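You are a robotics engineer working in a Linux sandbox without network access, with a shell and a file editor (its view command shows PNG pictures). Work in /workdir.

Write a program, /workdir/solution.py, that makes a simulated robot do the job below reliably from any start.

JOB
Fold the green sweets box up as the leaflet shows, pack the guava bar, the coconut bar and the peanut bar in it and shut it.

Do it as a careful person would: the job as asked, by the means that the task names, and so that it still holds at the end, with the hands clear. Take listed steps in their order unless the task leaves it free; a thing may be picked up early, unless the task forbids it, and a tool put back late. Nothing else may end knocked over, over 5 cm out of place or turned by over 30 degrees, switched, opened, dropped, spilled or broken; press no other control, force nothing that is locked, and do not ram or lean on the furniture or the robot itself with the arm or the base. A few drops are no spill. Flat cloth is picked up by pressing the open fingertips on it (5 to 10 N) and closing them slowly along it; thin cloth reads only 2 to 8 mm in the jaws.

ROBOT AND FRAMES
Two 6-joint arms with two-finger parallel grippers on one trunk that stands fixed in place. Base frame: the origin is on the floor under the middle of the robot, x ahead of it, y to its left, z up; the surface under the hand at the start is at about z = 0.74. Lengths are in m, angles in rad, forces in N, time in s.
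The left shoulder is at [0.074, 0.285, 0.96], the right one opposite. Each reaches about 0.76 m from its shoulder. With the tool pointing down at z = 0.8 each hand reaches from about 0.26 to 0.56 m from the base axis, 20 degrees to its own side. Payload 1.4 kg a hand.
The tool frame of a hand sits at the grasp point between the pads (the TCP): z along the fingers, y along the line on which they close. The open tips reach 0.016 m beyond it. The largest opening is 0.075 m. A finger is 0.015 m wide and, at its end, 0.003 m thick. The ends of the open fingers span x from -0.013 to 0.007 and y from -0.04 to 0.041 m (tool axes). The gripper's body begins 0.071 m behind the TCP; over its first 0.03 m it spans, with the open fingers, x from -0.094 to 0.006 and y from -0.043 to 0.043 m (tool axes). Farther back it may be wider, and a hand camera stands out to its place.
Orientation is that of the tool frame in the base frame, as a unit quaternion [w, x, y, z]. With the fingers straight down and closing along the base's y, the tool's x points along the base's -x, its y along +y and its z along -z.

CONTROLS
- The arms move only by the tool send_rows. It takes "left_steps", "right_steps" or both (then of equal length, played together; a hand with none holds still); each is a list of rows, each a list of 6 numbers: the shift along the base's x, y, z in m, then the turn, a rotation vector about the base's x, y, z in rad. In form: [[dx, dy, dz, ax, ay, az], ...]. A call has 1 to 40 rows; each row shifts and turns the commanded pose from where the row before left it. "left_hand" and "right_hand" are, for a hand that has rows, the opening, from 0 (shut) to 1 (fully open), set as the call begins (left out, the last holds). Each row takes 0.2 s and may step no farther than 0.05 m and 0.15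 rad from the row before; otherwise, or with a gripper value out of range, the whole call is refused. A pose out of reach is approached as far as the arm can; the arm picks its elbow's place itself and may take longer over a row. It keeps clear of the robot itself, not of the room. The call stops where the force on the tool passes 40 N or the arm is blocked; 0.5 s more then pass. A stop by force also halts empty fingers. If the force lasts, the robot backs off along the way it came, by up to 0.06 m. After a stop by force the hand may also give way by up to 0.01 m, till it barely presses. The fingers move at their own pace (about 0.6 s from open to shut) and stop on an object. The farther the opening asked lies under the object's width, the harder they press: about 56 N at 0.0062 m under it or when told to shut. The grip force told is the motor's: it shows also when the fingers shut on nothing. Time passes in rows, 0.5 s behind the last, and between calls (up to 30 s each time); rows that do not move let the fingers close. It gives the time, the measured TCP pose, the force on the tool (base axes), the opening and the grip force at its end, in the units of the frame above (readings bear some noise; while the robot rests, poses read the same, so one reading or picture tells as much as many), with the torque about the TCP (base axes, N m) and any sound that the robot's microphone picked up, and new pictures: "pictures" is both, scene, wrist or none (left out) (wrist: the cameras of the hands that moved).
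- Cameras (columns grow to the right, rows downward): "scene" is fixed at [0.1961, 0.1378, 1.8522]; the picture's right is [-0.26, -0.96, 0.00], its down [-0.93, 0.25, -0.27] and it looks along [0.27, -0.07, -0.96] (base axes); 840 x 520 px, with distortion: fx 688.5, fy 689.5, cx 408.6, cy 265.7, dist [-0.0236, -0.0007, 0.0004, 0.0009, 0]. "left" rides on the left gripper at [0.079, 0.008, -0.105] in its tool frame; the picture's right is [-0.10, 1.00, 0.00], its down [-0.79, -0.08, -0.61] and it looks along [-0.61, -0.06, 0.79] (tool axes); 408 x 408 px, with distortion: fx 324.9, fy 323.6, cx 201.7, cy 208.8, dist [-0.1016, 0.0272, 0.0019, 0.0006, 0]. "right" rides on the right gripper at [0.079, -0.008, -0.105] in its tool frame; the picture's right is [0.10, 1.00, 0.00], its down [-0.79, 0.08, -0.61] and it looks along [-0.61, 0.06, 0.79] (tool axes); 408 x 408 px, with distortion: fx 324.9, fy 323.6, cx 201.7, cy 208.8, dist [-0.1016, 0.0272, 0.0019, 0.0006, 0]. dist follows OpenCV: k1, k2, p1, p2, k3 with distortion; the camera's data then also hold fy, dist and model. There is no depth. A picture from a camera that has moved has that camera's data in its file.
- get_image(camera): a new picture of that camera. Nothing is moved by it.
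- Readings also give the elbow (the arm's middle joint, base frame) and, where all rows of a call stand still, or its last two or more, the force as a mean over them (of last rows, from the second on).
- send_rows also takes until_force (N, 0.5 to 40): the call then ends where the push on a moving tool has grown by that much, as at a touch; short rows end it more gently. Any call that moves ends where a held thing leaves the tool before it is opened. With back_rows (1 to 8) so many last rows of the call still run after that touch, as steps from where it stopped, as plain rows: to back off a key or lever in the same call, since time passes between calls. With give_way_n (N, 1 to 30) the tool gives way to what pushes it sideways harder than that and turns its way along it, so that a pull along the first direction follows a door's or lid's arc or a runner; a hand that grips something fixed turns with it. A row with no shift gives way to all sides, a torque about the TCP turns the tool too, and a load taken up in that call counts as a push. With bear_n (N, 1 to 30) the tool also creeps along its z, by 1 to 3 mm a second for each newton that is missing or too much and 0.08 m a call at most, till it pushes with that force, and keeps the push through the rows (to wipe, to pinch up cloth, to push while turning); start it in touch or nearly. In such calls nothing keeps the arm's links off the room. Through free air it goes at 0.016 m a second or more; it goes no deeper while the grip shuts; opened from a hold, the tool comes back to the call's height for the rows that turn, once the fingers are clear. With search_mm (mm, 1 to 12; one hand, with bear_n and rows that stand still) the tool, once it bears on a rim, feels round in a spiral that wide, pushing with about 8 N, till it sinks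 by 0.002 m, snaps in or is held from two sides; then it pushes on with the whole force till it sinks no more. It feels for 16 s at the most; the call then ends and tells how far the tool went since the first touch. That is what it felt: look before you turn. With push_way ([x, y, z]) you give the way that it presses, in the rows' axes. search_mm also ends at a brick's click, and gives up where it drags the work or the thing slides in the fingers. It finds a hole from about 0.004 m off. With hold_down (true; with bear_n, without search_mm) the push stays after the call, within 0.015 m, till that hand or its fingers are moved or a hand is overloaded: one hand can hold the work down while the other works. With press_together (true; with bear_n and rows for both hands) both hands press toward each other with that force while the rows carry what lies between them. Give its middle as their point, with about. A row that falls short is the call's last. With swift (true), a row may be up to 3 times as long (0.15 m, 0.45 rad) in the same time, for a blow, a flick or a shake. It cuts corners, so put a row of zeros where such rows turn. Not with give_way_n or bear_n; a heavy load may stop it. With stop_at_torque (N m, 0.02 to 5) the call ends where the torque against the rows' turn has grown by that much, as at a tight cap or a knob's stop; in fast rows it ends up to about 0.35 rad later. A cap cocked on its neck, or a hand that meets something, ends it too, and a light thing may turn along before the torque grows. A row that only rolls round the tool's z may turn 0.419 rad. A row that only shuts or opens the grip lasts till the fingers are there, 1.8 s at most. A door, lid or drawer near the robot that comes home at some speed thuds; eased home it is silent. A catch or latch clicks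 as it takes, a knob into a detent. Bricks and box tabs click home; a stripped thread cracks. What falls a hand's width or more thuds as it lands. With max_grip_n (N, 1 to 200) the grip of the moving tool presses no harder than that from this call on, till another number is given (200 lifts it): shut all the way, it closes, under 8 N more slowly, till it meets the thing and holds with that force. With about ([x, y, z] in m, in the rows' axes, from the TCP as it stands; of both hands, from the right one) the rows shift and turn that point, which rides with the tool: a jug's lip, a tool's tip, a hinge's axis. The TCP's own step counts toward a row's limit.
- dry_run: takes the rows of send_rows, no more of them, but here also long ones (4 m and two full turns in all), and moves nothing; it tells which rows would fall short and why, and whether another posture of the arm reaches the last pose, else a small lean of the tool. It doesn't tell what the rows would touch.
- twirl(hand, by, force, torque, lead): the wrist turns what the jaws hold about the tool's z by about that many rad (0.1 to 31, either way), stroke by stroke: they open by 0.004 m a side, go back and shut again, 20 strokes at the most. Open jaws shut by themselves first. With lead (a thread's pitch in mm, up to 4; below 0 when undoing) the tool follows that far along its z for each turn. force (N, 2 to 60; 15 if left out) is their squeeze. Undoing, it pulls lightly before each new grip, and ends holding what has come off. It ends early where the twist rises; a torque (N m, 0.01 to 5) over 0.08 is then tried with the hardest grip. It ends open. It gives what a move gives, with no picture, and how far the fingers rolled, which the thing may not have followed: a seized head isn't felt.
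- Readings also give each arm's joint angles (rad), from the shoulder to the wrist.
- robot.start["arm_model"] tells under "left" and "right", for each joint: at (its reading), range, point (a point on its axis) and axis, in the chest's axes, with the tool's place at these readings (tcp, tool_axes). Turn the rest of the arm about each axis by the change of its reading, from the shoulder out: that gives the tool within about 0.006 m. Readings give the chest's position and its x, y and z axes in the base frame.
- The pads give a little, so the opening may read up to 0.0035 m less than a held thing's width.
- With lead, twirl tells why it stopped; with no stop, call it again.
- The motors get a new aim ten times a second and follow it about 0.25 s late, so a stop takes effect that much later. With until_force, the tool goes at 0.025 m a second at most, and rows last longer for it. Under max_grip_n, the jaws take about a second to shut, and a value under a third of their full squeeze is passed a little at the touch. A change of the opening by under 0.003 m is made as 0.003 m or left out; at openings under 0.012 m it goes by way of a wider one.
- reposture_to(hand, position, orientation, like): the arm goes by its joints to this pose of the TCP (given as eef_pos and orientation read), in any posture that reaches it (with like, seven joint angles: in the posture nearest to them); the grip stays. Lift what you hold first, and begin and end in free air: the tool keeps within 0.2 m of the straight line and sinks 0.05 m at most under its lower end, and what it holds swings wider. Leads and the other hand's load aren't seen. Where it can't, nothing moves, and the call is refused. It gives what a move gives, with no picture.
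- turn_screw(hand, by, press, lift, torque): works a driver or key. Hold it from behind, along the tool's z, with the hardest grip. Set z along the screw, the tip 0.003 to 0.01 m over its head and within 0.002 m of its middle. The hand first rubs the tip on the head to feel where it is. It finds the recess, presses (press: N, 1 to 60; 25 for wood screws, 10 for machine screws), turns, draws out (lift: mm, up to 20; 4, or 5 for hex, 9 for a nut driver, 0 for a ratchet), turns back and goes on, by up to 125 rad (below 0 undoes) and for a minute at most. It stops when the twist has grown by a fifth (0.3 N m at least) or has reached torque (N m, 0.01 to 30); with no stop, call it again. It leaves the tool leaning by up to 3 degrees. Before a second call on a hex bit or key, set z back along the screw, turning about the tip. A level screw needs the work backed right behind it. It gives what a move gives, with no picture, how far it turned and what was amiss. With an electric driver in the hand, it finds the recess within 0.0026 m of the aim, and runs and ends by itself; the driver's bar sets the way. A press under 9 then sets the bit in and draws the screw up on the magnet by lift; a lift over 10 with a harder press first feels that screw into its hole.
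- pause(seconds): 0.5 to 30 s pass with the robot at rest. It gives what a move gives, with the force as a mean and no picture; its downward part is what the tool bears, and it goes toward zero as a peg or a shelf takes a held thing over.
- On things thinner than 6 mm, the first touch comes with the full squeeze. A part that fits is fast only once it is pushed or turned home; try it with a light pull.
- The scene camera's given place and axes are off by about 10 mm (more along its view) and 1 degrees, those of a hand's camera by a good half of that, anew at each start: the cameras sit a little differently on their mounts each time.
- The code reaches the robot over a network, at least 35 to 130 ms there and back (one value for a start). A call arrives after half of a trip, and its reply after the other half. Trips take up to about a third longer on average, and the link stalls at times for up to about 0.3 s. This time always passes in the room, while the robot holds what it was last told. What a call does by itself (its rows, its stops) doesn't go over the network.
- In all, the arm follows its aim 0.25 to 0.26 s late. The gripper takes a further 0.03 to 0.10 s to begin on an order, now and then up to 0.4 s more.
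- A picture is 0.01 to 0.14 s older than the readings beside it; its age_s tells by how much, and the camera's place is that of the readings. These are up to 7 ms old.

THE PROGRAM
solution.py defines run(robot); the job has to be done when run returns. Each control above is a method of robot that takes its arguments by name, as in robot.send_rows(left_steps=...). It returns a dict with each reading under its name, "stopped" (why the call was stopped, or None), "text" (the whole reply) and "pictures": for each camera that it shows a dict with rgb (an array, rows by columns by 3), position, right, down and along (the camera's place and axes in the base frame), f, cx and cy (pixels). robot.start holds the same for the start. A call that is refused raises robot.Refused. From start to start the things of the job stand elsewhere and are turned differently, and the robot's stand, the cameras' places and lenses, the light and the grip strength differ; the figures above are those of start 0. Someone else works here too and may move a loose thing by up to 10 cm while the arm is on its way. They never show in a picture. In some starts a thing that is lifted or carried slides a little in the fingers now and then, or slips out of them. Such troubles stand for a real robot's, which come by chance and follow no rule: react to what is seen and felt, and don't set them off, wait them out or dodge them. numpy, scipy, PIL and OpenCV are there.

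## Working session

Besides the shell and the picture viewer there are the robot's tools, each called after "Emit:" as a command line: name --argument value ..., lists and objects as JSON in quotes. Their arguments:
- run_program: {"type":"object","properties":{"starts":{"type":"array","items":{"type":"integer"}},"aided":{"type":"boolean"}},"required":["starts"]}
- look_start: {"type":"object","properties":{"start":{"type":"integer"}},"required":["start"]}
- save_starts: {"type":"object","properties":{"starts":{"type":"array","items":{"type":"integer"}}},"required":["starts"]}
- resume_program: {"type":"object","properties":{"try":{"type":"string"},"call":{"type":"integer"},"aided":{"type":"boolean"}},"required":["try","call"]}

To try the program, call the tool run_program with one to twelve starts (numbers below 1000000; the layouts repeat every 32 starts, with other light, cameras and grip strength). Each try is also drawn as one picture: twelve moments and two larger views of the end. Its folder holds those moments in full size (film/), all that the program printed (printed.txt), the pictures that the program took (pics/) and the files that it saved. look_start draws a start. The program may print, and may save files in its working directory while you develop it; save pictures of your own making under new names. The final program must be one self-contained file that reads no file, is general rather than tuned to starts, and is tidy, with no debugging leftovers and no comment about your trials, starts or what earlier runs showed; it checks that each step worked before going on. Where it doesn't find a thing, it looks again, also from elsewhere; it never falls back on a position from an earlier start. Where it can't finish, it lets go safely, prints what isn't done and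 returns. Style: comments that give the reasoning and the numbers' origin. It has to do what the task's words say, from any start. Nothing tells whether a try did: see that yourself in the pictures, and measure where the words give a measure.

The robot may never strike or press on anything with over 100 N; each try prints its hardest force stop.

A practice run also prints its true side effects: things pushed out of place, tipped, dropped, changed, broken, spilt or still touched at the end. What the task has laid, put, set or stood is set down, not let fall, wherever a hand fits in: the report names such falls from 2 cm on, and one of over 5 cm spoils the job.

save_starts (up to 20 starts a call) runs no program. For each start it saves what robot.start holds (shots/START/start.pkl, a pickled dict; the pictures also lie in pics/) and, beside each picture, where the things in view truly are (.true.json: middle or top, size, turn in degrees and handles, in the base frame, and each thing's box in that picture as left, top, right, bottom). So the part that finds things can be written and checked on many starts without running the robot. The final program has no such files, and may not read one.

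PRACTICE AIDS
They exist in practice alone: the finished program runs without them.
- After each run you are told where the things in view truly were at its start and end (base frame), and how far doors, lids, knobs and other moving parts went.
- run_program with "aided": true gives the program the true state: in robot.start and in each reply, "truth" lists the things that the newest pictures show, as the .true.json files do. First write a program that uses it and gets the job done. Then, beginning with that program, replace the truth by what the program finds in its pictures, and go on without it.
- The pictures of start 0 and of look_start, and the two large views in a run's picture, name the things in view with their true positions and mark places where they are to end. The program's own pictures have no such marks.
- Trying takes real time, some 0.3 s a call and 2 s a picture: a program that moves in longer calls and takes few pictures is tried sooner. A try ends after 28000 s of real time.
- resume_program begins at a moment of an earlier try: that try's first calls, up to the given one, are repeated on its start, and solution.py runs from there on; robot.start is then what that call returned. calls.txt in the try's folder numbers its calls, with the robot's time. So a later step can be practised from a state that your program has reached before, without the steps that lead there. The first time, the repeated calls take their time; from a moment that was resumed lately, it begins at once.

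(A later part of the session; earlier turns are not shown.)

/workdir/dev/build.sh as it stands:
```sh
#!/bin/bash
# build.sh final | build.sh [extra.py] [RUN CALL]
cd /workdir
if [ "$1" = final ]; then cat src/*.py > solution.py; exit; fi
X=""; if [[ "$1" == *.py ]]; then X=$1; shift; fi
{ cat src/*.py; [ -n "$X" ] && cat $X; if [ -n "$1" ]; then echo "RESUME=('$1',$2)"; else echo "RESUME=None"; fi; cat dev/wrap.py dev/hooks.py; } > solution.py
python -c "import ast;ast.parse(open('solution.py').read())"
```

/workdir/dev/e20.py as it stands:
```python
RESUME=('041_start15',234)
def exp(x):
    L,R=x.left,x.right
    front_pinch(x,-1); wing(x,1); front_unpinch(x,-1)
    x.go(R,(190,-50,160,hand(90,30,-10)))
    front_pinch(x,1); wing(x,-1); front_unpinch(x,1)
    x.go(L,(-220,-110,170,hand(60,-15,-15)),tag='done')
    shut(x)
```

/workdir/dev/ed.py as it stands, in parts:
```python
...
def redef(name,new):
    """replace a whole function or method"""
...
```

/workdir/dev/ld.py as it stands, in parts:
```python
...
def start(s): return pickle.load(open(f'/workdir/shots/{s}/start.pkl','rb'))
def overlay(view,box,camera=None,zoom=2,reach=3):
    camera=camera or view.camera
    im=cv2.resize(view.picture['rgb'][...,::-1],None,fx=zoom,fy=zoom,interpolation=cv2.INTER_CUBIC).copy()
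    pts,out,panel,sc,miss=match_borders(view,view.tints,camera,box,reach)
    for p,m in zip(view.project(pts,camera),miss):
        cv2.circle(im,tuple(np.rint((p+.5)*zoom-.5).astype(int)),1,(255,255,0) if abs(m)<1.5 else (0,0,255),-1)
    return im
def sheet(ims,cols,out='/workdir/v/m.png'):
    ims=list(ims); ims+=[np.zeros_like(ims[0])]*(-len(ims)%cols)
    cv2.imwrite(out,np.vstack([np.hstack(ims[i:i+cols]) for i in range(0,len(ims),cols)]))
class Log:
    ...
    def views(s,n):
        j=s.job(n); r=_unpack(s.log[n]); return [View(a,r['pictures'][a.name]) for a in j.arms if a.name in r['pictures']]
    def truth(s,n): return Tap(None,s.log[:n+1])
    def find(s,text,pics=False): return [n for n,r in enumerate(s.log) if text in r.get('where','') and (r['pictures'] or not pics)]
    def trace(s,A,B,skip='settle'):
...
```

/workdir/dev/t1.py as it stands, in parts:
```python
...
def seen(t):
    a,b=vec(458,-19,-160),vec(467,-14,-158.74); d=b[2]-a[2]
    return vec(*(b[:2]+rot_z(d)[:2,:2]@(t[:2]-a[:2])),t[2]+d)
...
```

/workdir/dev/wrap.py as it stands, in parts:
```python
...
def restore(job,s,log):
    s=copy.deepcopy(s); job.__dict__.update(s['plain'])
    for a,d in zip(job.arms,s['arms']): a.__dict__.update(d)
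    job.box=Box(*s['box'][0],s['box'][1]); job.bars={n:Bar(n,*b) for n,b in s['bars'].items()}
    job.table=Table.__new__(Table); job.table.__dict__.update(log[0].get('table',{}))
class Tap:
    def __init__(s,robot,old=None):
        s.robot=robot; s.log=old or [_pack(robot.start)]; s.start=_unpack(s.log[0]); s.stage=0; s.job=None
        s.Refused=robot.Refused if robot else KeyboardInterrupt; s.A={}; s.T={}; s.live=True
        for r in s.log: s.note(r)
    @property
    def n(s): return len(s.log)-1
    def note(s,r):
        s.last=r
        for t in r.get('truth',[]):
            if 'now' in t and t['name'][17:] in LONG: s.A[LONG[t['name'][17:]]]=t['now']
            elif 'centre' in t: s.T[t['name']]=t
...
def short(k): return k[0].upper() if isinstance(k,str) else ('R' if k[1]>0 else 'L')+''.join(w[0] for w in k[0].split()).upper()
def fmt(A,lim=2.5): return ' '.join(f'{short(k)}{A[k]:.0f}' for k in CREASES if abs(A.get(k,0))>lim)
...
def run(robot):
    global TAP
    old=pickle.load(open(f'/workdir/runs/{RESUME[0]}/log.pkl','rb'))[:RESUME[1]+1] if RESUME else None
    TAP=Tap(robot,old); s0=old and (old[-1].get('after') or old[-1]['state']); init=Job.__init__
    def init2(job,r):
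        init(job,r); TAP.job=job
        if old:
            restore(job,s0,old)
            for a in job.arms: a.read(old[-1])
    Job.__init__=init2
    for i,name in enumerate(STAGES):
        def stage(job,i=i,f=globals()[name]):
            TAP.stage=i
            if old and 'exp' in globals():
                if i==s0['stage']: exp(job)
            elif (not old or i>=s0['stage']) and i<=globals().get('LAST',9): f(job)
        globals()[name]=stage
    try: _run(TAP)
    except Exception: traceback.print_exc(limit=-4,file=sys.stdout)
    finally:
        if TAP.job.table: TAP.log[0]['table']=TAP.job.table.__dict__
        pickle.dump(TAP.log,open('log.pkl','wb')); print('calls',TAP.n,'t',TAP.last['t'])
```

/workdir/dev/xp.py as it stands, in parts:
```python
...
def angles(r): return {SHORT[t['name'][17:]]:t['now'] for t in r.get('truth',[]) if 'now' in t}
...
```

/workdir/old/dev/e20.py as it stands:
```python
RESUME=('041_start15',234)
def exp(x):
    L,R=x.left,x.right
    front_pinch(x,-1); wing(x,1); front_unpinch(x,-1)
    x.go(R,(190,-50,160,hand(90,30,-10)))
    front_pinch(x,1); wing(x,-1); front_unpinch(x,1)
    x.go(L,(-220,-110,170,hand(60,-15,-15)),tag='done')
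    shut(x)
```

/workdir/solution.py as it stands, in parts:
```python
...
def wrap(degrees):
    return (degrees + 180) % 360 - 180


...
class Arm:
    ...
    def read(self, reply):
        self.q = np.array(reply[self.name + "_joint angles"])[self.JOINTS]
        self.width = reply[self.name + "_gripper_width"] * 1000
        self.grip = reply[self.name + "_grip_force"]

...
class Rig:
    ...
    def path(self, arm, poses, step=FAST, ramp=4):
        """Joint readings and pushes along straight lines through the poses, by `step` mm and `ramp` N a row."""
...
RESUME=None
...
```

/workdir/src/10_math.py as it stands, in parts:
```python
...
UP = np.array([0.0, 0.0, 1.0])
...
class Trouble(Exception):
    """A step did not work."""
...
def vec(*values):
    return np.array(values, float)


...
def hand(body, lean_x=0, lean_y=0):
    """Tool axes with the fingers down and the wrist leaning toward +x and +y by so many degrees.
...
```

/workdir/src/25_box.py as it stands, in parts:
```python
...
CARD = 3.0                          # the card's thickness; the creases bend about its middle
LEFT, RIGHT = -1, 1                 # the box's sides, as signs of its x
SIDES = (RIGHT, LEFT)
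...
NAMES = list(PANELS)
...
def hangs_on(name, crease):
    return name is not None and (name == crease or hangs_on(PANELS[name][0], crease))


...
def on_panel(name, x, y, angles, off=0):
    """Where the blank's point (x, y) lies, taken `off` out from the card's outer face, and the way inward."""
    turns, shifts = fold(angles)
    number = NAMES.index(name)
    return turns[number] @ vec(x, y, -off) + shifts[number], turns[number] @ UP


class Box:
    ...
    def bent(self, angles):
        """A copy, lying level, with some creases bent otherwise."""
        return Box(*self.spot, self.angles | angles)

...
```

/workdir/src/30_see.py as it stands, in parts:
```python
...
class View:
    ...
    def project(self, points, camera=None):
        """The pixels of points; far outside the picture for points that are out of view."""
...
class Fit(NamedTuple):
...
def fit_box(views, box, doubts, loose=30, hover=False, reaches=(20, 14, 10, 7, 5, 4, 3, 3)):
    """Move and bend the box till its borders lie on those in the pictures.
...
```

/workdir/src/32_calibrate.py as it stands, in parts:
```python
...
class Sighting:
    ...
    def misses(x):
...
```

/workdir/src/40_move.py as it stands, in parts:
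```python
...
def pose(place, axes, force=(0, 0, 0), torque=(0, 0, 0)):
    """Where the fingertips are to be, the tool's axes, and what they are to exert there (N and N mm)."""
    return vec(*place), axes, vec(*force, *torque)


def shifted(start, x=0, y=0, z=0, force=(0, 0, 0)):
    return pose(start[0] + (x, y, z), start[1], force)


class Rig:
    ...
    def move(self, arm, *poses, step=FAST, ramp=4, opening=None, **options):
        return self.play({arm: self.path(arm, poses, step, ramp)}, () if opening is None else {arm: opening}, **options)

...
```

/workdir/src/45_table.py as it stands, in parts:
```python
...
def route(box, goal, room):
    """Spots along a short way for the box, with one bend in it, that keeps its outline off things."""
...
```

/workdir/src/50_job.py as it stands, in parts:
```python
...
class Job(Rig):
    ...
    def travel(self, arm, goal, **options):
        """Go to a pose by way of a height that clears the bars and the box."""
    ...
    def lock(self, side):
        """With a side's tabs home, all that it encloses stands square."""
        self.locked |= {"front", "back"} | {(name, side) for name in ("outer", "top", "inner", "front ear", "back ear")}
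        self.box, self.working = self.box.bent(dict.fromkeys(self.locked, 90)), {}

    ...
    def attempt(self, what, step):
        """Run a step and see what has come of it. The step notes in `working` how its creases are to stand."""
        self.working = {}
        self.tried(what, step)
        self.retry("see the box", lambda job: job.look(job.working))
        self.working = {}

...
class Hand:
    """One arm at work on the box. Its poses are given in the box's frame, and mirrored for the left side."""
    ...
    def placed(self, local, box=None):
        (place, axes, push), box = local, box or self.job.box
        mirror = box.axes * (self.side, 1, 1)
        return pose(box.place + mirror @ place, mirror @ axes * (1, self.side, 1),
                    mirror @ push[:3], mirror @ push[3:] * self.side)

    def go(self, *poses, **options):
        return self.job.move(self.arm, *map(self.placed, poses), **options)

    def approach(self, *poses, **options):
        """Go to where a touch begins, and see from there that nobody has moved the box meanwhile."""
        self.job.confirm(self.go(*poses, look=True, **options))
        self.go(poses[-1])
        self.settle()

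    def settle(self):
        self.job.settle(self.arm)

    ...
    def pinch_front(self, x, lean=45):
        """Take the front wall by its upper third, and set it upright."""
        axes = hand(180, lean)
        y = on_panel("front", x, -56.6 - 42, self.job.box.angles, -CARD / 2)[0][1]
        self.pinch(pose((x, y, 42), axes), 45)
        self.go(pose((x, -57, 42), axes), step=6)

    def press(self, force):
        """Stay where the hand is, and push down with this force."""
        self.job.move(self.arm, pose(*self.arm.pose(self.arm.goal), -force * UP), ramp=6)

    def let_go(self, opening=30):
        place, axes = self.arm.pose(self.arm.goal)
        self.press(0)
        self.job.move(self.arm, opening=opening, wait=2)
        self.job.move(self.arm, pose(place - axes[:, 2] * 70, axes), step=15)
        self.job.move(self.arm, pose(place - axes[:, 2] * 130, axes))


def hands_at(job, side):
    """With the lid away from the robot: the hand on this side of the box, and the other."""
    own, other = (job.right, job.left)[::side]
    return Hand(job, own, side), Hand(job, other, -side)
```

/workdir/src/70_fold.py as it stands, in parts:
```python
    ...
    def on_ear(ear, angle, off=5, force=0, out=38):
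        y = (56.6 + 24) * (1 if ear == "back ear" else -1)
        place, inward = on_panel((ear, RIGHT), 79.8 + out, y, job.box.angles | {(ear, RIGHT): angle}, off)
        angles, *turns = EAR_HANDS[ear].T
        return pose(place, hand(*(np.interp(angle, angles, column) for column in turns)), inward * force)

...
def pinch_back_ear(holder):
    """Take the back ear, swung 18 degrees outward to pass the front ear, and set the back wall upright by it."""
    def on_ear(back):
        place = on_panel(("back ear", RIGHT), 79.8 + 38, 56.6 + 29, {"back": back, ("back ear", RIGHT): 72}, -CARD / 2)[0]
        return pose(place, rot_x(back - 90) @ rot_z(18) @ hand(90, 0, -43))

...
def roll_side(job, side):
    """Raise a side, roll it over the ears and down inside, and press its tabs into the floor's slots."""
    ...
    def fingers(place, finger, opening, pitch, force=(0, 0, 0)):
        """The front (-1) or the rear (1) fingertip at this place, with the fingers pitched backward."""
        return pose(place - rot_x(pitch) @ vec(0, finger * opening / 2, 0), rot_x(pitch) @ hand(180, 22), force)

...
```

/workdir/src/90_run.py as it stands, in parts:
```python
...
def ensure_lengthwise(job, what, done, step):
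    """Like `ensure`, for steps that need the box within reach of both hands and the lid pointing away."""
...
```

View /workdir/v/m.png

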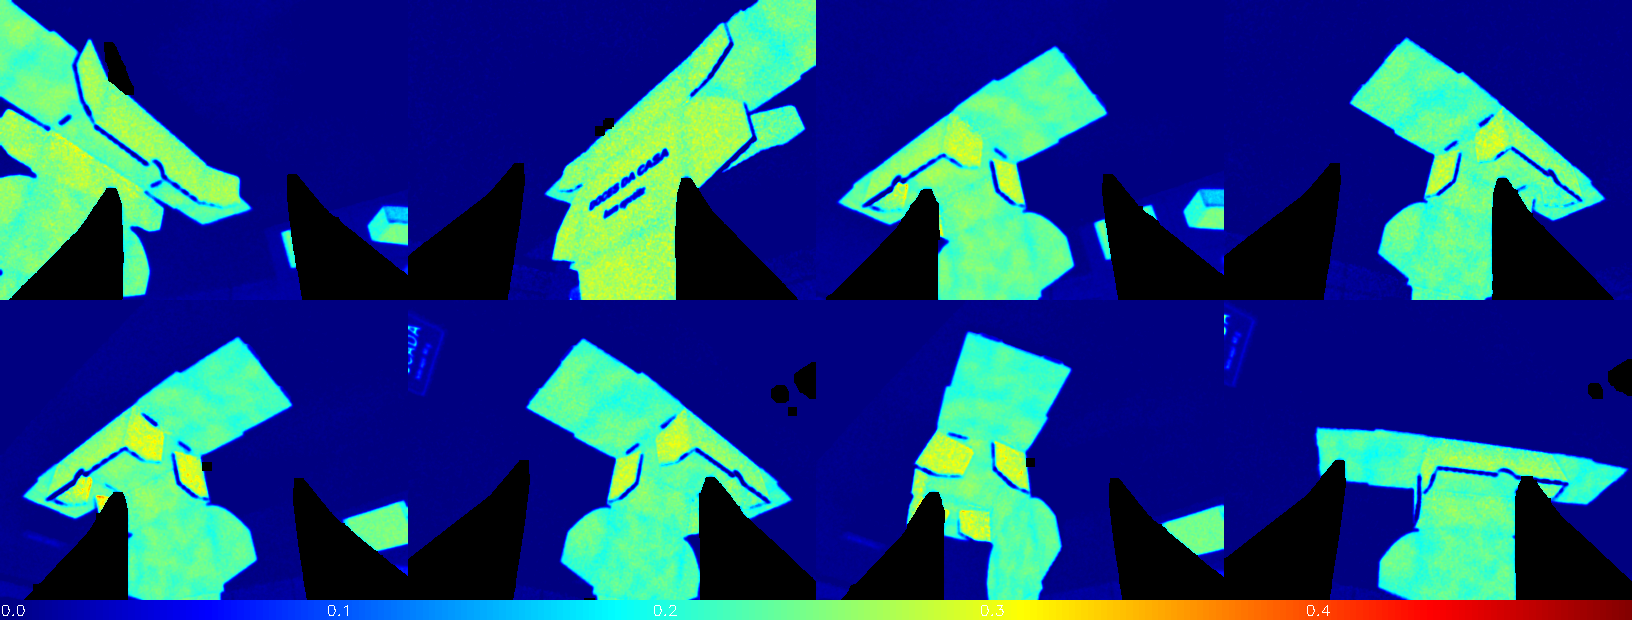

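```bash
cd /workdir; dev/e <<'E'
rep("CARD > distance / 180)    # two pixels wide","CARD > distance / 320)    # a pixel wide")
rep("np.minimum(share[:, 9:-3], share[:, 12:])","ndimage.minimum_filter1d(share, 5)[:, 10:-2]")
rep('''    covariance: np.ndarray          # of its shift and turn

    @property
    def score(self):
        return self.seen - 0.5 * self.missing
''','''    score: float                    # how much of the pictures' borders it explains, less what it makes up
    amiss: list                     # the panels whose borders are mostly missing
    covariance: np.ndarray          # of its shift and turn
''')
rep("        rows, misses = [], []\n","        rows, misses, panels, patches = [], [], [], []\n")
rep("            misses.append(miss)\n","""            misses.append(miss)
            panels.append(panel)
            patches.append(view.project(points, cameras[i]) // 6 @ (1, 100) + 1e4 * i)
""")
rep("        found = ~np.isnan(misses)\n","        found, seen = ~np.isnan(misses), np.abs(misses) < 1.5\n")
rep('''    seen = (np.abs(misses) < 1.5).sum()
    return Fit(box, seen, len(found) - seen, (np.linalg.inv(normal) * np.outer(spread, spread))[:6, :6])
''','''    # Borders that fall together in a picture must count once, so the score counts patches of six pixels.
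    panels, patches = np.concatenate(panels), np.concatenate(patches)
    score = len(set(patches[seen])) - len(set(patches[~seen]) - set(patches[seen]))
    amiss = [name for number, name in enumerate(NAMES) if np.where(seen, -0.5, 1)[panels == number].sum() > 5]
    return Fit(box, seen.sum(), (~seen).sum(), score, amiss, (np.linalg.inv(normal) * np.outer(spread, spread))[:6, :6])
''')
redef('see','''
    def see(self, views, guesses, unsure):
        """The best fit of the box to the views. Creases that are unsure, or seem amiss, are tried at other angles."""
        doubts = self.doubts() | dict.fromkeys(unsure, 12)
        best, tried = max((fit_box(views, guess, doubts) for guess in guesses), key=lambda fit: fit.score), set()
        while crease := next((name for name in doubts if name not in tried and name in (*unsure, *best.amiss)), None):
            tried.add(crease)
            doubts[crease] = 12
            for angle in range(-20, 125, 20):
                if abs(angle - best.box.angles[crease]) > 10:
                    trial = fit_box(views, best.box.bent({crease: angle}), doubts)
                    best = trial if trial.score > best.score + 3 else best
        return best
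''')
rep('''{"front": 88, "back": 82, "lid": 0, "tuck": 18}
''','''{"front": 88, "back": 82, "lid": 0, "tuck": 18} | {("front ear", s): -25 for s in SIDES}
''')
E
cat > dev/tl.py <<'E'
for run in RUNS:
    L=Log(run)
    for n in L.find('look:',True):
        J=L.job(n); vs=L.views(n); A=L.truth(n).A; t=time.time()
        f=J.see(vs,(J.box.bent(J.working),J.box),J.working)
        print(n,f'{f.seen}/{f.missing} {time.time()-t:.1f}s',*[f'{short(k)}{v:.0f}!{A[k]:.0f}' for k,v in f.box.angles.items() if k in A and abs(v-A[k])>4],end='; ',flush=True)
    print()
E
(echo "RUNS=['051_start0']"; cat dev/tl.py) | dev/x > /tmp/a & (echo "RUNS=['051_start15']"; cat dev/tl.py) | dev/x; wait; cat /tmp/a
```

```text
111 529/8 0.4s; 186 511/15 0.4s; 307 440/16 1.9s; 317 438/22 2.5s; 346 565/51 7.2s LFE-1!-25 LT4!-0 LI4!0; 364 620/16 1.9s; 390 667/21 8.3s; 405 640/48 8.1s F67!77 RFE92!100 LFE-20!-25; 428 703/14 6.4s RFE89!99 LFE50!54; 448 710/15 7.7s RFE88!99; 463 682/40 7.7s F66!74 RFE92!99 LFE87!95; 469 704/21 2.2s RFE89!99 LFE84!95; 503 627/38 9.5s RT6!1 LFE89!94; 518 647/49 2.4s F68!90 RFE87!99 LFE83!94; 554 598/56 14.4s RFE-2!80 RT-7!1 RI12!1 LFE87!94; 572 688/29 0.5s RT5!1 LFE85!94; 611 652/83 11.1s RT16!1 RI-11!1 LFE89!94; 628 669/44 0.6s F67!89 RFE81!87 RT6!1 LFE84!94; 662 612/44 11.2s RBE92!87 RT9!1 RI-5!0 LFE89!94; 
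69 447/9 0.6s; 73 479/9 0.5s; 113 456/10 1.7s; 126 457/12 1.7s; 152 526/49 9.3s LT4!-0; 175 607/27 4.1s; 195 689/27 8.2s RFE89!93; 210 693/29 8.2s; 227 695/27 7.9s; 239 687/29 8.5s; 261 690/34 7.4s F66!75 RFE94!102 LFE84!91; 266 708/19 2.1s RFE91!102 LFE83!91; 298 683/32 11.1s RT6!1 LFE85!91; 317 695/24 0.6s RT5!1 LFE82!91; 349 650/35 9.5s RT5!1 LFE86!90; 365 645/54 0.5s F65!87 RT5!1 LFE79!90; 405 677/38 11.5s RFE80!84 RT6!1 LFE85!90; 439 557/35 9.2s; 
```

```bash
cd /workdir; dev/x <<'E'
ims=[]
for run,n in (('051_start0',261),('051_start15',554)):
    L=Log(run); vs=L.views(n); J=L.job(n)
    a=J.see(vs,(J.box.bent(J.working),J.box),J.working); b=fit_box(vs,a.box.bent(L.truth(n).A),J.doubts())
    for f in (a,b): print(f.seen,f.missing,f.score,fmt(f.box.angles))
    for f in (a,b):
        for v in vs:
            c=(v.project(f.box.place+f.box.axes@vec(0,-50,30))*2.5).astype(int); im=np.pad(overlay(v,f.box,zoom=2.5),((200,200),(200,200),(0,0))); ims.append(im[c[1]:c[1]+400,c[0]:c[0]+400])
sheet(ims,4)
E
```

```text
690 34 351 F66 B70 L-3 T20 RFE94 RBE87 LFE84 LBE87 LT3
691 36 343 F67 B69 T19 RFE96 RBE87 LFE88 LBE88
598 56 290 F82 B84 L-3 T20 RBE86 RT-7 RI12 LFE87 LBE70 LT3
598 34 309 F82 B84 T20 RFE79 RBE86 LFE91 LBE71
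```

View /workdir/v/m.png

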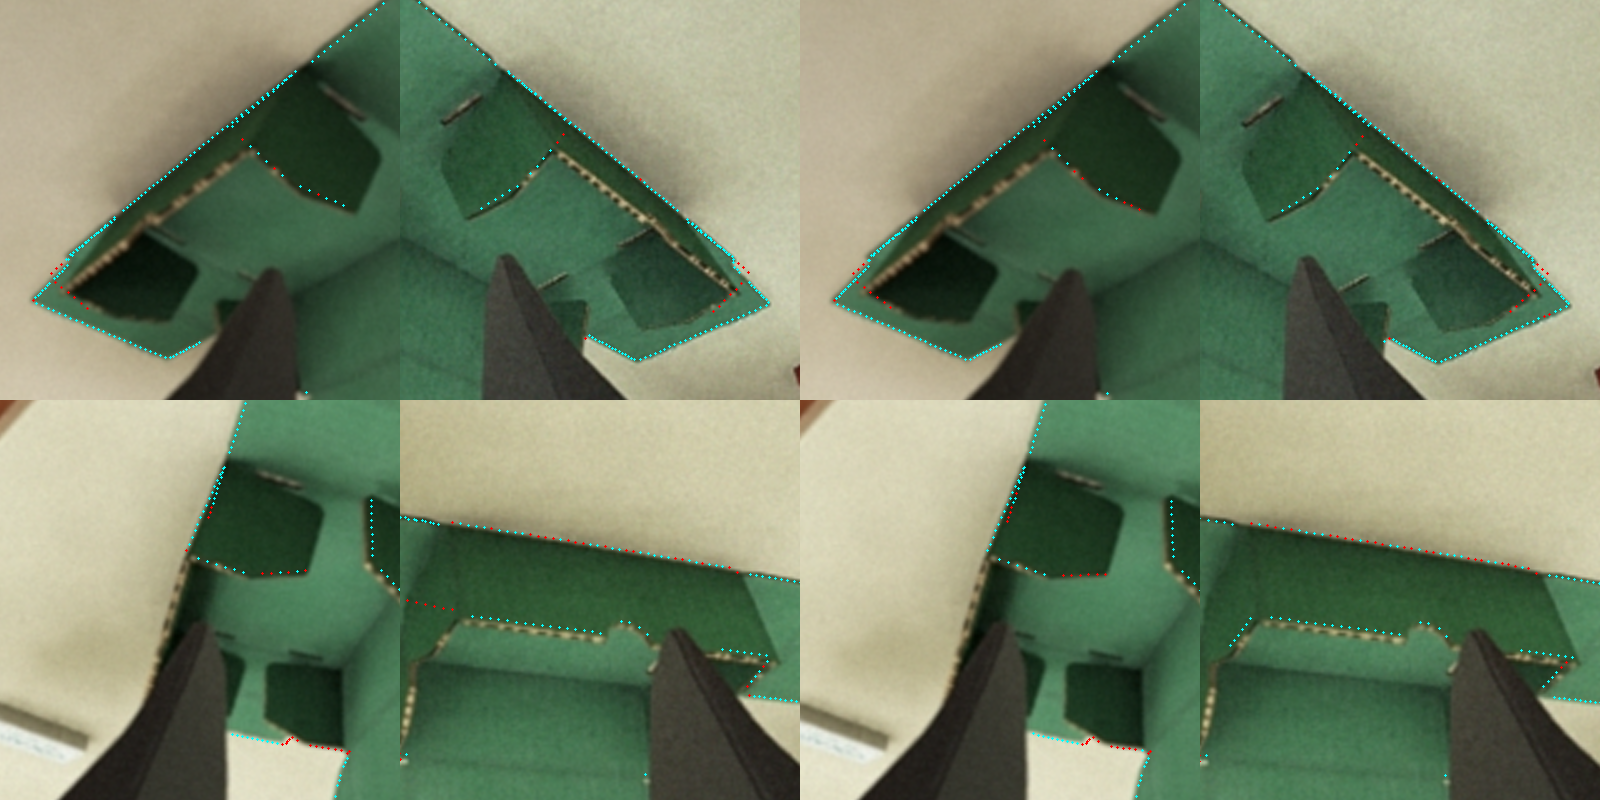

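```bash
cd /workdir; dev/e <<'E'
rep("seen = (np.isinf(behind) | (shows_cut & (behind > 6))) & (~cut | (np.abs(facing) > 0.15))","seen = np.where(np.isinf(behind), ~cut | (np.abs(facing) > 0.15), shows_cut & (behind > 6))")
rep('''            doubts[crease] = 12
''','')
rep("trial = fit_box(views, best.box.bent({crease: angle}), doubts)","trial = fit_box(views, best.box.bent({crease: angle}), doubts | {crease: 8}, reaches=(9, 6, 4, 3, 3))")
rep("dict.fromkeys(unsure, 12)","dict.fromkeys(unsure, 8)")
rep('''    holder, spots = Hand(job, job.right), route(job.box, job.lengthwise, job.table.room)
''','''    holder, spots = Hand(job, job.right), route(job.box, job.lengthwise, job.table.room)
    job.working = {"front": 88}
''')
E
(echo "RUNS=['051_start0']"; cat dev/tl.py) | dev/x > /tmp/a & (echo "RUNS=['051_start15']"; cat dev/tl.py) | dev/x; wait; cat /tmp/a; dev/x <<'E'
L=Log('051_start0'); L.trace(267,290)
E
sed -n 227,254p dev/xp.py; cat dev/e17.py | head -30
```

```text
111 529/8 0.5s; 186 511/15 0.5s; 307 441/15 1.2s; 317 438/21 1.5s; 346 561/51 7.1s LFE-1!-25; 364 641/19 2.1s; 390 695/22 6.8s; 405 707/19 6.0s; 428 702/14 5.5s RFE91!99 LFE50!54; 448 710/15 5.2s RFE90!99 LFE49!54; 463 726/35 5.6s; 469 704/21 1.6s RFE89!99 LFE84!95; 503 590/88 6.0s RT84!1 RI113!1 LFE90!94; 518 688/21 0.4s RFE91!99 LFE84!94; 554 551/114 8.7s RT86!1 RI98!1 LFE88!94; 572 688/29 0.5s RT5!1 LFE85!94; 611 653/120 6.4s RT6!1 LFE89!94; 628 699/24 0.6s RFE82!87 RT6!1 LFE86!94; 662 591/104 6.3s RT97!1 RI87!0 LFE89!94; 
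69 447/9 0.6s; 73 479/9 0.5s; 113 455/11 1.3s; 126 456/14 1.4s; 152 523/55 7.3s LFE-24!-30 LT4!-0; 175 625/26 3.0s; 195 696/28 6.6s RFE89!93; 210 697/27 6.4s; 227 702/28 6.8s; 239 697/30 6.8s; 261 721/36 5.2s LFE87!91; 266 708/19 1.8s RFE91!102 LFE83!91; 298 717/30 7.3s LFE85!91; 317 695/24 0.5s RT5!1 LFE82!91; 349 654/31 5.2s RT5!1; 365 671/39 1.5s RFE79!84 RT5!1 LFE80!90; 405 676/39 5.9s RFE80!84 RT19!1 RI-15!1 LFE82!90; 439 562/42 4.8s RFE89!84 RT20!1 RI-15!1; 
267 pinch:3 L -120,-16,161 g -119,-14,159 F -2,-3,-1 w45 box 436,-26,-91,0,0  
268 pinch:4 L -108,5,104 g -106,7,105 F -0,-1,1 w45  
269 pinch:4 L -108,8,105 g -106,7,105 F 2,3,0 w45  
270 settle:8 L -106,7,104 g -106,7,105 F -1,1,1 w45  
271 pinch:5 L -91,33,41 g -92,32,41 F -1,-3,1 w45  
272 pinch:7 L -91,34,42 g -92,33,41 F -1,-2,0 w2 LBE73  
273 pinch_back_ear:7 L -91,22,32 g -92,20,30 F 1,2,-1 w2 B89 box 438,-28,-90,1,0  
274 roll_side:24 R 240,-6,7 g 238,-8,8 F -0,1,2 w0  
275 roll_side:25 L -91,18,71 g -92,20,70 F -1,-2,0 w2 B71 LBE54 box 450,-41,-74,22,7  
276 roll_side:26 R 200,-8,4 g 200,-8,4 F 1,2,-2 w0  
277 roll_side:27 L -92,18,27 g -92,20,30 F -1,-1,12 w2 B89 LBE58 box 458,-39,-77,1,0  
278 roll_side:29 R 178,-7,53 g 182,-8,48 F 1,-0,-1 w0  
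279 roll_side:30 R 131,-6,99 g 135,-8,94 F 1,3,-0 w0  
280 roll_side:32 R 145,-6,79 g 150,-4,79 F -1,-1,2 w58  
281 roll_side:33 R 76,-11,89 g 82,-5,88 F 2,-1,1 w58  
282 roll_side:35 R 72,-13,63 g 65,-8,60 F 2,-5,6 w58  
283 roll_side:36 R 74,-4,47 g 63,-8,43 F 2,-0,3 w50 box 460,-37,-76,0,0  
284 roll_side:37 R 76,3,36 g 64,-8,29 F 3,1,5 w42 RFE109  
285 roll_side:39 R 78,12,23 g 72,-3,10 F 3,1,4 w37  
286 roll_side:40 R 90,15,22 g 79,-3,10 F 4,2,5 w2 RFE79 LBE62 box 458,-31,-79,0,0  
287 release:2 L -102,9,12 g -92,20,30 F -0,0,-1 w16 LBE72 box 458,-29,-78,1,0  
288 draw_back:3 L -102,-11,81 g -102,-11,81 F 0,2,-1 w16 LBE75  
289 draw_back:3 L -112,-41,133 g -112,-42,131 F 0,1,-0 w16 B70 box 457,-27,-78,0,0  
290 rest:4 L -450,-138,231 g -451,-136,230 F 1,0,-0 w16  
def side_keys(s):
    Y=-8
    def at(O,t,i,lx,ly,w=0,r=None,f=1.2,d=25):
        A={('outer',1):O,('top',1):t,('inner',1):i}; g=np.radians(max(0,106-lx-O-t-i)); H=hand(90,lx,ly)
        p=on_panel(('inner',1),152.9+(r or 61.7-d*np.cos(g)),Y,A,2+d*np.sin(g))+H[:,1]*np.sign(H[0,1])*w/2
        F=fold(A)['inner',1][0]@UP*f
        return M(s,*p,H,F if F[0]<0 else F*[0,0,1])
    return [(0,8,[at(12,4,4,48,-10),at(25,8,8,48,-12)]),(0,14,[at(40,10,8,48,-15),at(56,10,8,42,-20)]),
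      (58,12,[at(60,10,8,42,-20,58)]),
      (58,12,[at(78,10,8,35,-25,58),at(90,12,8,28,-30,58,f=2),at(90,38,10,18,-33,58,f=3.5)]),
      (58,9,[at(90,62,14,8,-30,58,38,3.5),at(90,66,36,4,-28,58,41,3)]),
      (50,8,[at(90,70,55,2,-28,50,45,3)]),(42,8,[at(90,78,64,0,-28,42,50,2)])]
def side(x,s,holder):
    a,o=side_of(x,s); Y=-8
    x.go(a,M(s,255,Y,60,hand(90,45,-10)),M(s,235,Y,8,hand(90,48,-10)),opening=0)
    x.go(o,holder(0,0),holder(1,0),step=10)
    x.go(a,M(s,200,Y,4,hand(90,48,-10)),step=7)
    x.go(o,holder(0,0),holder(0,12),step=8,tag='down'); x.upd(x.reply)
    for w,step,ps in side_keys(s): x.go(a,*ps,opening=w,step=step,tag=f'w{w}')
    H=hand(90,0,-28)
    x.go(a,M(s,72,-3,10,H),opening=36,step=6,tag='low')
    x.go(a,M(s,79,-3,10,H),opening=0,wait=4,tag='squeeze'); print(a.width)
    x.go(a,M(s,80,-3,10,H),opening=35,wait=2)
    x.go(a,M(s,80,-42,90,H),step=15,tag='out'); x.upd(x.reply)
    H=hand(90,48,-27)
    x.go(a,M(s,69,-15,82,H),opening=0,step=15)
    x.go(a,M(s,69,-15,66,H),M(s,69,-15,66,H,(0,0,-10)),step=6,wait=1,tag='seat')
    x.go(a,M(s,69,-15,67,H),M(s,90,-30,110,H),step=15,tag='off')
RESUME=('036_start15',135)
def exp(x):
    L,R=x.left,x.right; a=R; s=1
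    H=hand(90,0,-28)
    x.go(a,(80,-42,90,H),step=12,tag='out'); x.upd(x.reply)
    H=hand(10,28,-8)
    x.go(a,(68,-12,90,H),opening=0,step=12)
    x.go(a,(68,-12,66,H),step=6,tag='touch')
    for F in (8,16,24,32):
        x.go(a,(68,-12,64,H,(0,0,-F)),wait=2,tag=f'F{F}')
    x.go(a,(68,-12,66,H),(68,-12,90,H),step=12,tag='off')
    print(set(k for r in x.log[-12:] for k in r if not k.startswith(('left','right'))))
```

```bash
cd /workdir; sed -n 183,186p dev/xp.py; grep -n "ear_pose" dev/e1[0-9].py dev/e20.py | cut -c1-220; for r in 035 036; do echo == $r; head -22 runs/${r}_start15/printed.txt | cut -c1-170; done
```

```text
def ear_pose(s,b=90,e=72,lean=-45,up=0,F=0):
    A={'back':b,('back ear',-1):e}; H=rot_x(b-90)@rot_z(e-90)@hand(90,0,lean)
    p=on_panel(('back ear',-1),-79.8-38,56.6+27,A,-1.5)-H[:,2]*up
    return M(-s,*p,H,(0,0,-F))
dev/e15.py:11:    x.go(L,ear_pose(-1,72,up=70),opening=45); x.go(L,ear_pose(-1,72),step=12); x.settle(L)
dev/e15.py:12:    x.go(L,ear_pose(-1,72),opening=0,max_grip_n=20,wait=5,tag='pinch')
dev/e15.py:13:    x.go(L,ear_pose(-1,90),ear_pose(-1,90,F=12),step=5,tag='pressed')
dev/e15.py:14:    x.go(L,ear_pose(-1,90,F=12),opening=0,max_grip_n=200,wait=2)
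dev/e15.py:17:        p=ear_pose(-1,90,F=F); return (p[0],p[1],p[2]+26*up,rot_x(-10*up)@p[3],p[4])
== 035
97 off -150,-58,132 g -150,-59,130 F 1,-1,-1 B69 F86 L-2 LBE-8 LFE-14 BOX -2 1 -0 y1 t0
101 front ear 90 -88,-27,26 g -86,-20,28 F -3,-2,1 F92 LBE-8 LFE83 RBE88 RFE96 
102 front ear top -49,-46,22 g -47,-38,27 F 1,2,1 B69 F78 LBE-8 LFE163 RBE88 RFE96 
103 front ear rel -139,-19,27 g -137,-17,28 F 1,1,-1 F78 LBE-8 LFE92 RBE88 RFE96 
106 back ear 90 -88,31,36 g -86,28,36 F -1,3,-3 LBE83 LFE92 RBE88 RFE96 BOX 0 0 3 y0 t2
107 back ear top -47,52,34 g -47,45,31 F -3,-2,-0 B69 L-2 LBE159 LFE92 RBE88 RFE96 
108 back ear rel -137,24,36 g -137,25,37 F 1,2,-0 LBE90 LFE92 RBE88 RFE96 
111 nudge -45,-59,40 g -45,-52,42 F -2,-3,1 B69 F92 LBE90 LFE92 RBE88 RFE96 
112 nudged -100,-102,111 g -100,-100,110 F 3,1,-1 B69 F90 LFE92 RBE88 RFE96 
116 pinch -92,31,37 g -92,31,38 F -1,-2,1 LBE72 LFE92 RBE88 RFE96 
117 pressed -93,15,25 g -92,20,28 F 2,4,5 LBE71 LFE92 RBE88 RFE96 
121 lifted -94,19,51 g -92,20,54 F -1,-1,-2 B72 F89 LBE68 LFE92 BOX 1 -3 10 y3 t6
122 under 203,-9,3 g 200,-8,4 F 3,1,-2 B73 F89 LBE72 LFE92 RO2 BOX -13 -1 9 y1 t5
123 down -101,20,23 g -92,20,28 F -2,-3,14 B89 F89 LBE76 LFE92 RO2 BOX -12 5 1 y-1 t0
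125 up 72,-8,112 g 72,-8,112 F 1,1,-0 LBE76 LFE93 RFE96 RI6 RO90 RT8 BOX -3 1 -0 y-1 t0
126 over 39,-8,79 g 38,-8,81 F 2,0,2 F89 L-2 LBE76 LFE93 RBE90 RFE96 RI13 RO90 RT66 BOX -3 1 -0 y-1 t0
127 open w65 67,-11,73 g 68,-8,77 F -2,2,1 F89 LBE76 LFE93 RBE89 RFE96 RI10 RO79 RT84 BOX -3 1 -0 y-1 t0
128 roll102 w65 68,-12,61 g 68,-8,60 F 3,-3,6 F89 LBE76 LFE93 RBE88 RFE96 RI24 RO76 RT84 BOX -3 1 -0 y-1 t0
129 roll122 w58 67,-11,49 g 69,-8,46 F -1,-0,5 F90 LBE76 LFE92 RBE89 RFE103 RI60 RO82 RT61 BOX -2 1 -0 y-1 t0
130 roll138 w48 67,-10,36 g 71,-8,36 F -2,1,2 F91 LBE76 LFE92 RBE89 RFE93 RI59 RO86 RT76 BOX -2 1 -0 y0 t0
131 roll152 w36 71,-10,28 g 73,-8,30 F -1,-0,3 F90 LBE76 LFE92 RBE89 RFE91 RI60 RO88 RT88 BOX -1 2 -0 y0 t0
132 squeeze 73,-10,29 g 80,-8,24 F 5,-4,4 F90 LBE76 LFE92 RFE90 RI71 RO89 RT92 BOX -1 2 1 y0 t0
== 036
132 low 67,-2,14 g 71,-3,10 F 1,-0,1 B89 F90 LBE76 LFE92 RBE89 RFE90 RI56 RO89 RT98 
133 squeeze 79,-2,14 g 78,-3,10 F 1,0,2 F90 LBE76 LFE92 RBE90 RFE90 RI109 RO90 RT71 
0.0084
134 let 80,-2,13 g 80,-3,10 F -1,1,0 F90 LBE76 LFE92 RBE90 RFE90 RI103 RO90 RT76 
135 let 80,-2,13 g 80,-3,10 F -1,1,-0 F90 LBE76 LFE92 RBE90 RFE90 RI102 RO90 RT77 
```

```bash
cd /workdir; dev/x <<'E'
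L=Log('051_start15'); L.trace(406,436); L=Log('051_start0'); print(); L.trace(127,152)
E
```

```text
406 hold_down:2 R 124,-9,29 g 125,-8,28 F -0,1,1 w0 box 410,-26,-91,1,0  
407 hold_down:2 R 124,-9,28 g 125,-8,28 F -0,3,1 w0  
408 hold_down:3 R 126,-10,4 g 125,-8,1 F 3,-2,23 w0  
409 fold_ears:14 L -141,-108,2 g -142,-106,6 F -1,1,5 w0  
410 fold_ears:14 L -143,-107,2 g -142,-106,6 F -3,-2,8 w0  
413 settle:8 L -142,-107,7 g -142,-106,6 F 0,-1,-0 w0  
414 fold_ears:15 L -113,-94,13 g -109,-92,12 F -2,-2,1 w0 F80  
415 fold_ears:16 L -83,-53,36 g -47,-48,32 F -6,2,3 w0 F88 LFE100  
416 fold_ears:19 L -141,-34,47 g -137,-28,40 F 0,-1,-0 w0 F92 LFE55  
417 fold_ears:20 L -188,-40,117 g -187,-28,105 F 0,0,-1 w0  
418 fold_ears:14 L -149,102,32 g -142,106,12 F -0,-0,1 w0  
419 fold_ears:14 L -148,100,27 g -142,106,12 F -1,3,-0 w0  
422 settle:8 L -142,106,14 g -142,106,12 F -1,-3,1 w0  
423 fold_ears:15 L -109,87,11 g -109,91,17 F 1,5,-2 w0  
424 fold_ears:16 L -46,52,29 g -47,44,30 F -3,-2,1 w0 LBE162  
425 fold_ears:19 L -136,25,27 g -137,24,36 F 0,-2,-1 w0 LBE92  
426 fold_ears:20 L -185,21,97 g -187,24,101 F 0,-1,-2 w0  
427 lift_off:2 R 119,-6,66 g 121,-6,61 F 0,0,-2 w0  
428 look:10 L -230,-96,192 g -226,-90,190 F 0,2,0 w75 R 226,-92,192 g 226,-90,190 F 1,2,0 w75  
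429 hold_down:2 R 122,-7,30 g 125,-8,28 F 0,-0,2 w0  
430 hold_down:2 R 121,-8,30 g 125,-8,28 F 0,-1,0 w0  
432 settle:8 R 126,-9,28 g 125,-8,28 F -1,-2,1 w0  
433 hold_down:3 R 129,-9,3 g 125,-8,1 F 0,-1,22 w0  
434 fold_ears:14 L -141,-101,4 g -142,-106,6 F 1,-0,0 w0 box 411,-24,-90,0,0 STOP 
435 release:2 R 122,-9,7 g 124,-6,6 F -1,-1,4 w14 box 413,-25,-90,0,0  
436 draw_back:3 R 153,-21,55 g 148,-15,60 F -1,1,-2 w14  

127 hold_down:2 R -1,33,31 g 0,35,28 F 0,1,1 w0 box 390,20,180,1,0  
128 hold_down:2 R 0,33,30 g 0,35,28 F -2,-0,0 w0  
130 settle:8 R 1,35,27 g 0,35,28 F 0,-1,2 w0  
131 hold_down:3 R 2,38,0 g 0,35,1 F 0,1,23 w0  
132 raise_walls:19 L 29,-135,52 g 30,-135,50 F -0,-0,1 w0  
133 raise_walls:19 L 29,-135,51 g 30,-135,50 F -0,-1,0 w0  
134 raise_walls:20 L 31,-130,11 g 30,-130,10 F 1,0,1 w0  
135 raise_walls:22 L 31,-110,3 g 30,-107,4 F -2,-2,0 w0  
136 raise_walls:23 L 28,-26,22 g 30,-22,8 F 2,-8,18 w0 F145 RFE-22 LFE-22  
137 lift_off:2 R -1,33,42 g 1,33,41 F 2,-1,-0 w0 F149 RFE-29 LFE-29  
138 raise_walls:32 R -1,301,35 g -0,300,37 F 2,-2,1 w0  
139 raise_walls:32 R 3,300,33 g 0,300,37 F -3,2,-2 w0  
141 settle:8 R 0,300,38 g 0,300,37 F 2,-2,0 w0  
142 raise_walls:33 R -4,301,8 g 0,300,5 F -1,0,-0 w0 RFE-32 LFE-32  
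143 raise_walls:34 R -3,275,5 g 0,274,3 F -2,1,-1 w0  
144 raise_walls:36 R -2,60,218 g 0,60,213 F 4,1,-1 w0 B75 L12 T27 RFE-37 LFE-37  
145 raise_walls:38 R 3,52,65 g 0,60,51 F 3,4,4 w0 B93 L1 T20 RFE-39 LFE-39 box 391,18,180,0,0  
146 raise_walls:39 R 2,12,48 g -0,25,40 F 4,3,3 w0 F152 B135  
147 raise_walls:40 L 30,-23,19 g 30,-22,8 F 3,-7,13 w0 RFE-43 LFE-43  
148 raise_walls:41 R 3,4,38 g -0,13,31 F 2,6,12 w0 B145 L-13 RFE-50 RBE-19 LFE-50 LBE-19  
149 raise_walls:42 R -3,77,54 g -0,78,49 F -1,-0,1 w0 F156 B83 L0 RFE-54 RBE-6 LFE-54 LBE-6  
150 raise_walls:43 R -3,260,155 g 0,260,150 F 2,0,-2 w0 RFE-58 LFE-58  
151 raise_walls:44 L 28,-109,83 g 30,-110,80 F 2,0,-1 w0 F93 RFE-30 LFE-30 box 389,0,-180,0,0  
152 look:10 L 94,-171,194 g 93,-169,190 F -1,1,0 w75 R 87,184,194 g 87,182,190 F -2,-2,-0 w75  
```

```bash
cd /workdir; dev/e <<'E'
rep('''            for angle in range(-20, 125, 20):
                if abs(angle - best.box.angles[crease]) > 10:
                    trial = fit_box(views, best.box.bent({crease: angle}), doubts | {crease: 8}, reaches=(9, 6, 4, 3, 3))
                    best = trial if trial.score > best.score + 3 else best
''','''            branches = [{name: guess.angles[name] for name in doubts if hangs_on(name, crease)} for guess in guesses]
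            for angles in branches + [{crease: angle} for angle in range(-20, 125, 20)]:
                if max(abs(angle - best.box.angles[name]) for name, angle in angles.items()) > 10:
                    trial = fit_box(views, best.box.bent(angles), doubts | {crease: 8}, reaches=(9, 6, 4, 3, 3))
                    best = trial if trial.score > best.score + 3 else best
''')
rep("def on_ear(ear, angle, off=5, force=0, out=38):","def on_ear(ear, angle, off=5, force=0, out=40):")
rep("        return pose(place, hand(*(np.interp(angle","        return pose((*place[:2], max(place[2], 16)), hand(*(np.interp(angle")
rep('''        outside = on_ear(ear, -25, 12, out=75)
''','''        first = min(-25, job.box.angles[ear, side] - 5)
        outside = on_ear(ear, first, 12, out=75)
''')
rep('''        worker.go(on_ear(ear, -25, 12), step=25)
        worker.go(*(on_ear(ear, angle, force=1.5) for angle in (-15, 0, 20, 45, 70, 90, 110, 130, 145, 158)),
                  step=10, wait=15)
''','''        worker.go(on_ear(ear, first, 12), step=25)
        worker.go(*(on_ear(ear, angle, force=1.5 + angle / 100) for angle in (-15, 0, 20, 45, 70, 90, 110, 130, 145, 155)),
                  step=10, wait=15)
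''')
redef('straighten_front','''
def on_inner(outer, top, inner, leans, opening=0, out=None, force=1.2):
    """The inner finger on a side's inner wall, `out` from its crease, or with its flank under the wall's edge."""
    slant = np.radians(max(0, 106 - leans[0] - outer - top - inner))
    angles = {("outer", RIGHT): outer, ("top", RIGHT): top, ("inner", RIGHT): inner}
    place, inward = on_panel(("inner", RIGHT), 152.9 + (out or 61.7 - 25 * np.cos(slant)), -8, angles,
                             2 + 25 * np.sin(slant))
    axes = hand(90, *leans)
    return pose(place + axes[:, 1] * np.sign(axes[0, 1]) * opening / 2, axes,
                inward * force * (1 if inward[0] < 0 else UP))


def raise_side(job, side):
    """Bend a flat side up so that it stays off the table. One hand tips the box to let a fingertip under it."""
    worker, holder = hands_at(job, side)
    job.working = {("outer", side): 35, ("top", side): 4, ("inner", side): 3} | ({} if job.locked else {"front": 88})
    holder.pinch_front(28)
    held, low = pose(*holder.arm.pose(holder.arm.goal)), hand(90, 48, -10)
    worker.go(pose((255, -22, 110), low), pose((255, -22, 60), low), pose((240, -22, 20), low), opening=0)
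    worker.settle()
    job.move(holder.arm, shifted(held, z=30), step=10)
    worker.go(pose((232, -22, 7), low), pose((198, -22, 6), low), step=7)
    job.move(holder.arm, held, shifted(held, force=-12 * UP), step=8, wait=1)
    worker.go(on_inner(12, 4, 4, (48, -10)), on_inner(25, 8, 8, (48, -12)), step=8)
    rising = [on_inner(40, 10, 8, (48, -15)), on_inner(56, 10, 8, (42, -20)), on_inner(76, 10, 8, (35, -20))]
    worker.go(*rising, step=14, wait=3)
    worker.go(*(shifted(key) for key in rising[1::-1]), pose((215, -8, 50), low), pose((255, -22, 110), low), step=20)
    holder.let_go()
''')
redef('roll_side','''
def roll_over(worker):
    """Bend a raised side upright, over the ears and down inside, till it hangs between the open fingers."""
    low = hand(90, 48, -10)
    worker.approach(pose((255, -8, 110), low), pose((225, -8, 40), low), opening=0)
    worker.go(on_inner(12, 4, 4, (48, -10)), on_inner(25, 8, 8, (48, -12)), on_inner(40, 10, 8, (48, -15)),
              on_inner(56, 10, 8, (42, -20)), step=14)
    # The fingers open: the outer one backs the outer wall while the inner one bends the rest over and down.
    worker.go(on_inner(60, 10, 8, (42, -20), 58), opening=58, step=12)
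    worker.go(on_inner(78, 10, 8, (35, -25), 58), on_inner(90, 12, 8, (28, -30), 58, force=2),
              on_inner(90, 38, 10, (18, -33), 58, force=3.5), step=12)
    worker.go(on_inner(90, 62, 14, (8, -30), 58, 38, 3.5), on_inner(90, 66, 36, (4, -28), 58, 41, 3), step=9)
    worker.go(on_inner(90, 70, 55, (2, -28), 50, 45, 3), opening=50, step=8)
    worker.go(on_inner(90, 78, 64, (0, -28), 42, 50, 2), opening=42, step=8)


def fold_side(job, side):
    """Roll a raised side over the ears, squeeze it double, and press its tabs into the floor's slots."""
    worker, holder = hands_at(job, side)
    now, astride = job.box.angles, hand(90, 0, -28)
    job.working = {("outer", side): 90, ("top", side): 90, ("inner", side): 90}
    if job.locked:
        holder.pinch_front(28)
    else:
        job.working |= {"back": 90, "front": 90, ("back ear", -side): 72}
        pinch_back_ear(holder)
    holder.press(12)
    if now["outer", side] > 70 and now["top", side] + now["inner", side] > 130:
        job.travel(worker.arm, worker.placed(pose((75, -42, 110), astride)), opening=60)
        worker.go(pose((70, -15, 40), astride), step=12)
    else:
        roll_over(worker)
    worker.go(pose((72, -3, 10), astride), opening=36, step=6)
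    worker.go(pose((79, -3, 10), astride), opening=0, wait=4)
    if not 2 * CARD < worker.arm.width < 5 * CARD:
        raise Trouble("the side wall did not fold double")
    worker.go(pose((80, -3, 10), astride), opening=35, wait=2)
    worker.go(pose((80, -42, 90), astride), step=15)

    pressing = hand(90, 48, -27)
    for y, force in ((-15, 13), (20, 15), (-30, 15)):
        top = pose((69, y, 66), pressing)
        worker.go(shifted(top, z=16), opening=0, step=15)
        worker.go(top, shifted(top, force=-force * UP), step=6, wait=1)
        if job.clicks >= 2:
            break
        worker.go(top, ramp=8)
    else:
        raise Trouble("the side wall's tabs did not click")
    holder.let_go(24)
    worker.go(top, shifted(top, 21, -15, 45), step=15)
    job.lock(side)
''')
rep('self.heard = ""','self.clicks = 0')
rep('self.heard += reply.get("heard") or ""','self.clicks += (reply.get("heard") or "").count("click")')
rep('self.box, self.working = self.box.bent(dict.fromkeys(self.locked, 90)), {}','self.box, self.working, self.clicks = self.box.bent(dict.fromkeys(self.locked, 90)), {}, 0')
rep('''    if job.box.angles["front"] < 84:
        job.attempt("straighten the front wall", straighten_front)
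    for side in SIDES:
        ensure_lengthwise(job, "fold a side wall", lambda: ("outer", side) in job.locked, lambda job: roll_side(job, side))
''','''    for side in SIDES:
        ensure_lengthwise(job, "raise a side", lambda: job.box.angles["outer", side] > 18, lambda job: raise_side(job, side))
        ensure_lengthwise(job, "fold a side wall", lambda: ("outer", side) in job.locked, lambda job: fold_side(job, side))
''')
E
sed -i "s/    s=copy.deepcopy(s); job.__dict__.update(s\['plain'\])/    s=copy.deepcopy(s); s['plain'].pop('heard',0); job.__dict__.update(s['plain'])/" dev/wrap.py
dev/build.sh 051_start0 175
```

```text
(no output)
```

```bash
cd /workdir; python - <<'E'
s=open('dev/wrap.py').read()
s=s.replace("""    old=pickle.load(open(f'/workdir/runs/{RESUME[0]}/log.pkl','rb'))[:RESUME[1]+1] if RESUME else None
""","""    old=None
    if robot.start['t']>0:
        import glob,os
        for d in sorted(glob.glob('/workdir/runs/*/calls.txt'))[::-1]:
            d=os.path.dirname(d)
            if f" {robot.start['t']:.1f} s" in open(d+'/calls.txt').read() and os.path.exists(d+'/log.pkl'):
                lg=pickle.load(open(d+'/log.pkl','rb')); k=[i for i,r in enumerate(lg) if all(r[q]==robot.start[q] for q in ('t','left_eef_pos','right_eef_pos'))]
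                if k and 'state' in lg[k[0]]: old=lg[:k[0]+1]; break
        assert old
""")
open('dev/wrap.py','w').write(s)
E
cat > dev/build.sh <<'E'
#!/bin/bash
# build.sh final | build.sh [extra.py]
cd /workdir
if [ "$1" = final ]; then cat src/*.py > solution.py; exit; fi
cat src/*.py $1 dev/wrap.py dev/hooks.py > solution.py
python -c "import ast;ast.parse(open('solution.py').read())"
E
dev/build.sh; sed -n 173,176p runs/051_start0/calls.txt; dev/x <<'E'
L=Log('051_start0'); print(L.log[175]['t'])
E
```

```text
173 473.2 s send_rows
174 474.2 s send_rows
175 477.6 s send_rows
176 480.4 s send_rows
477.6
```

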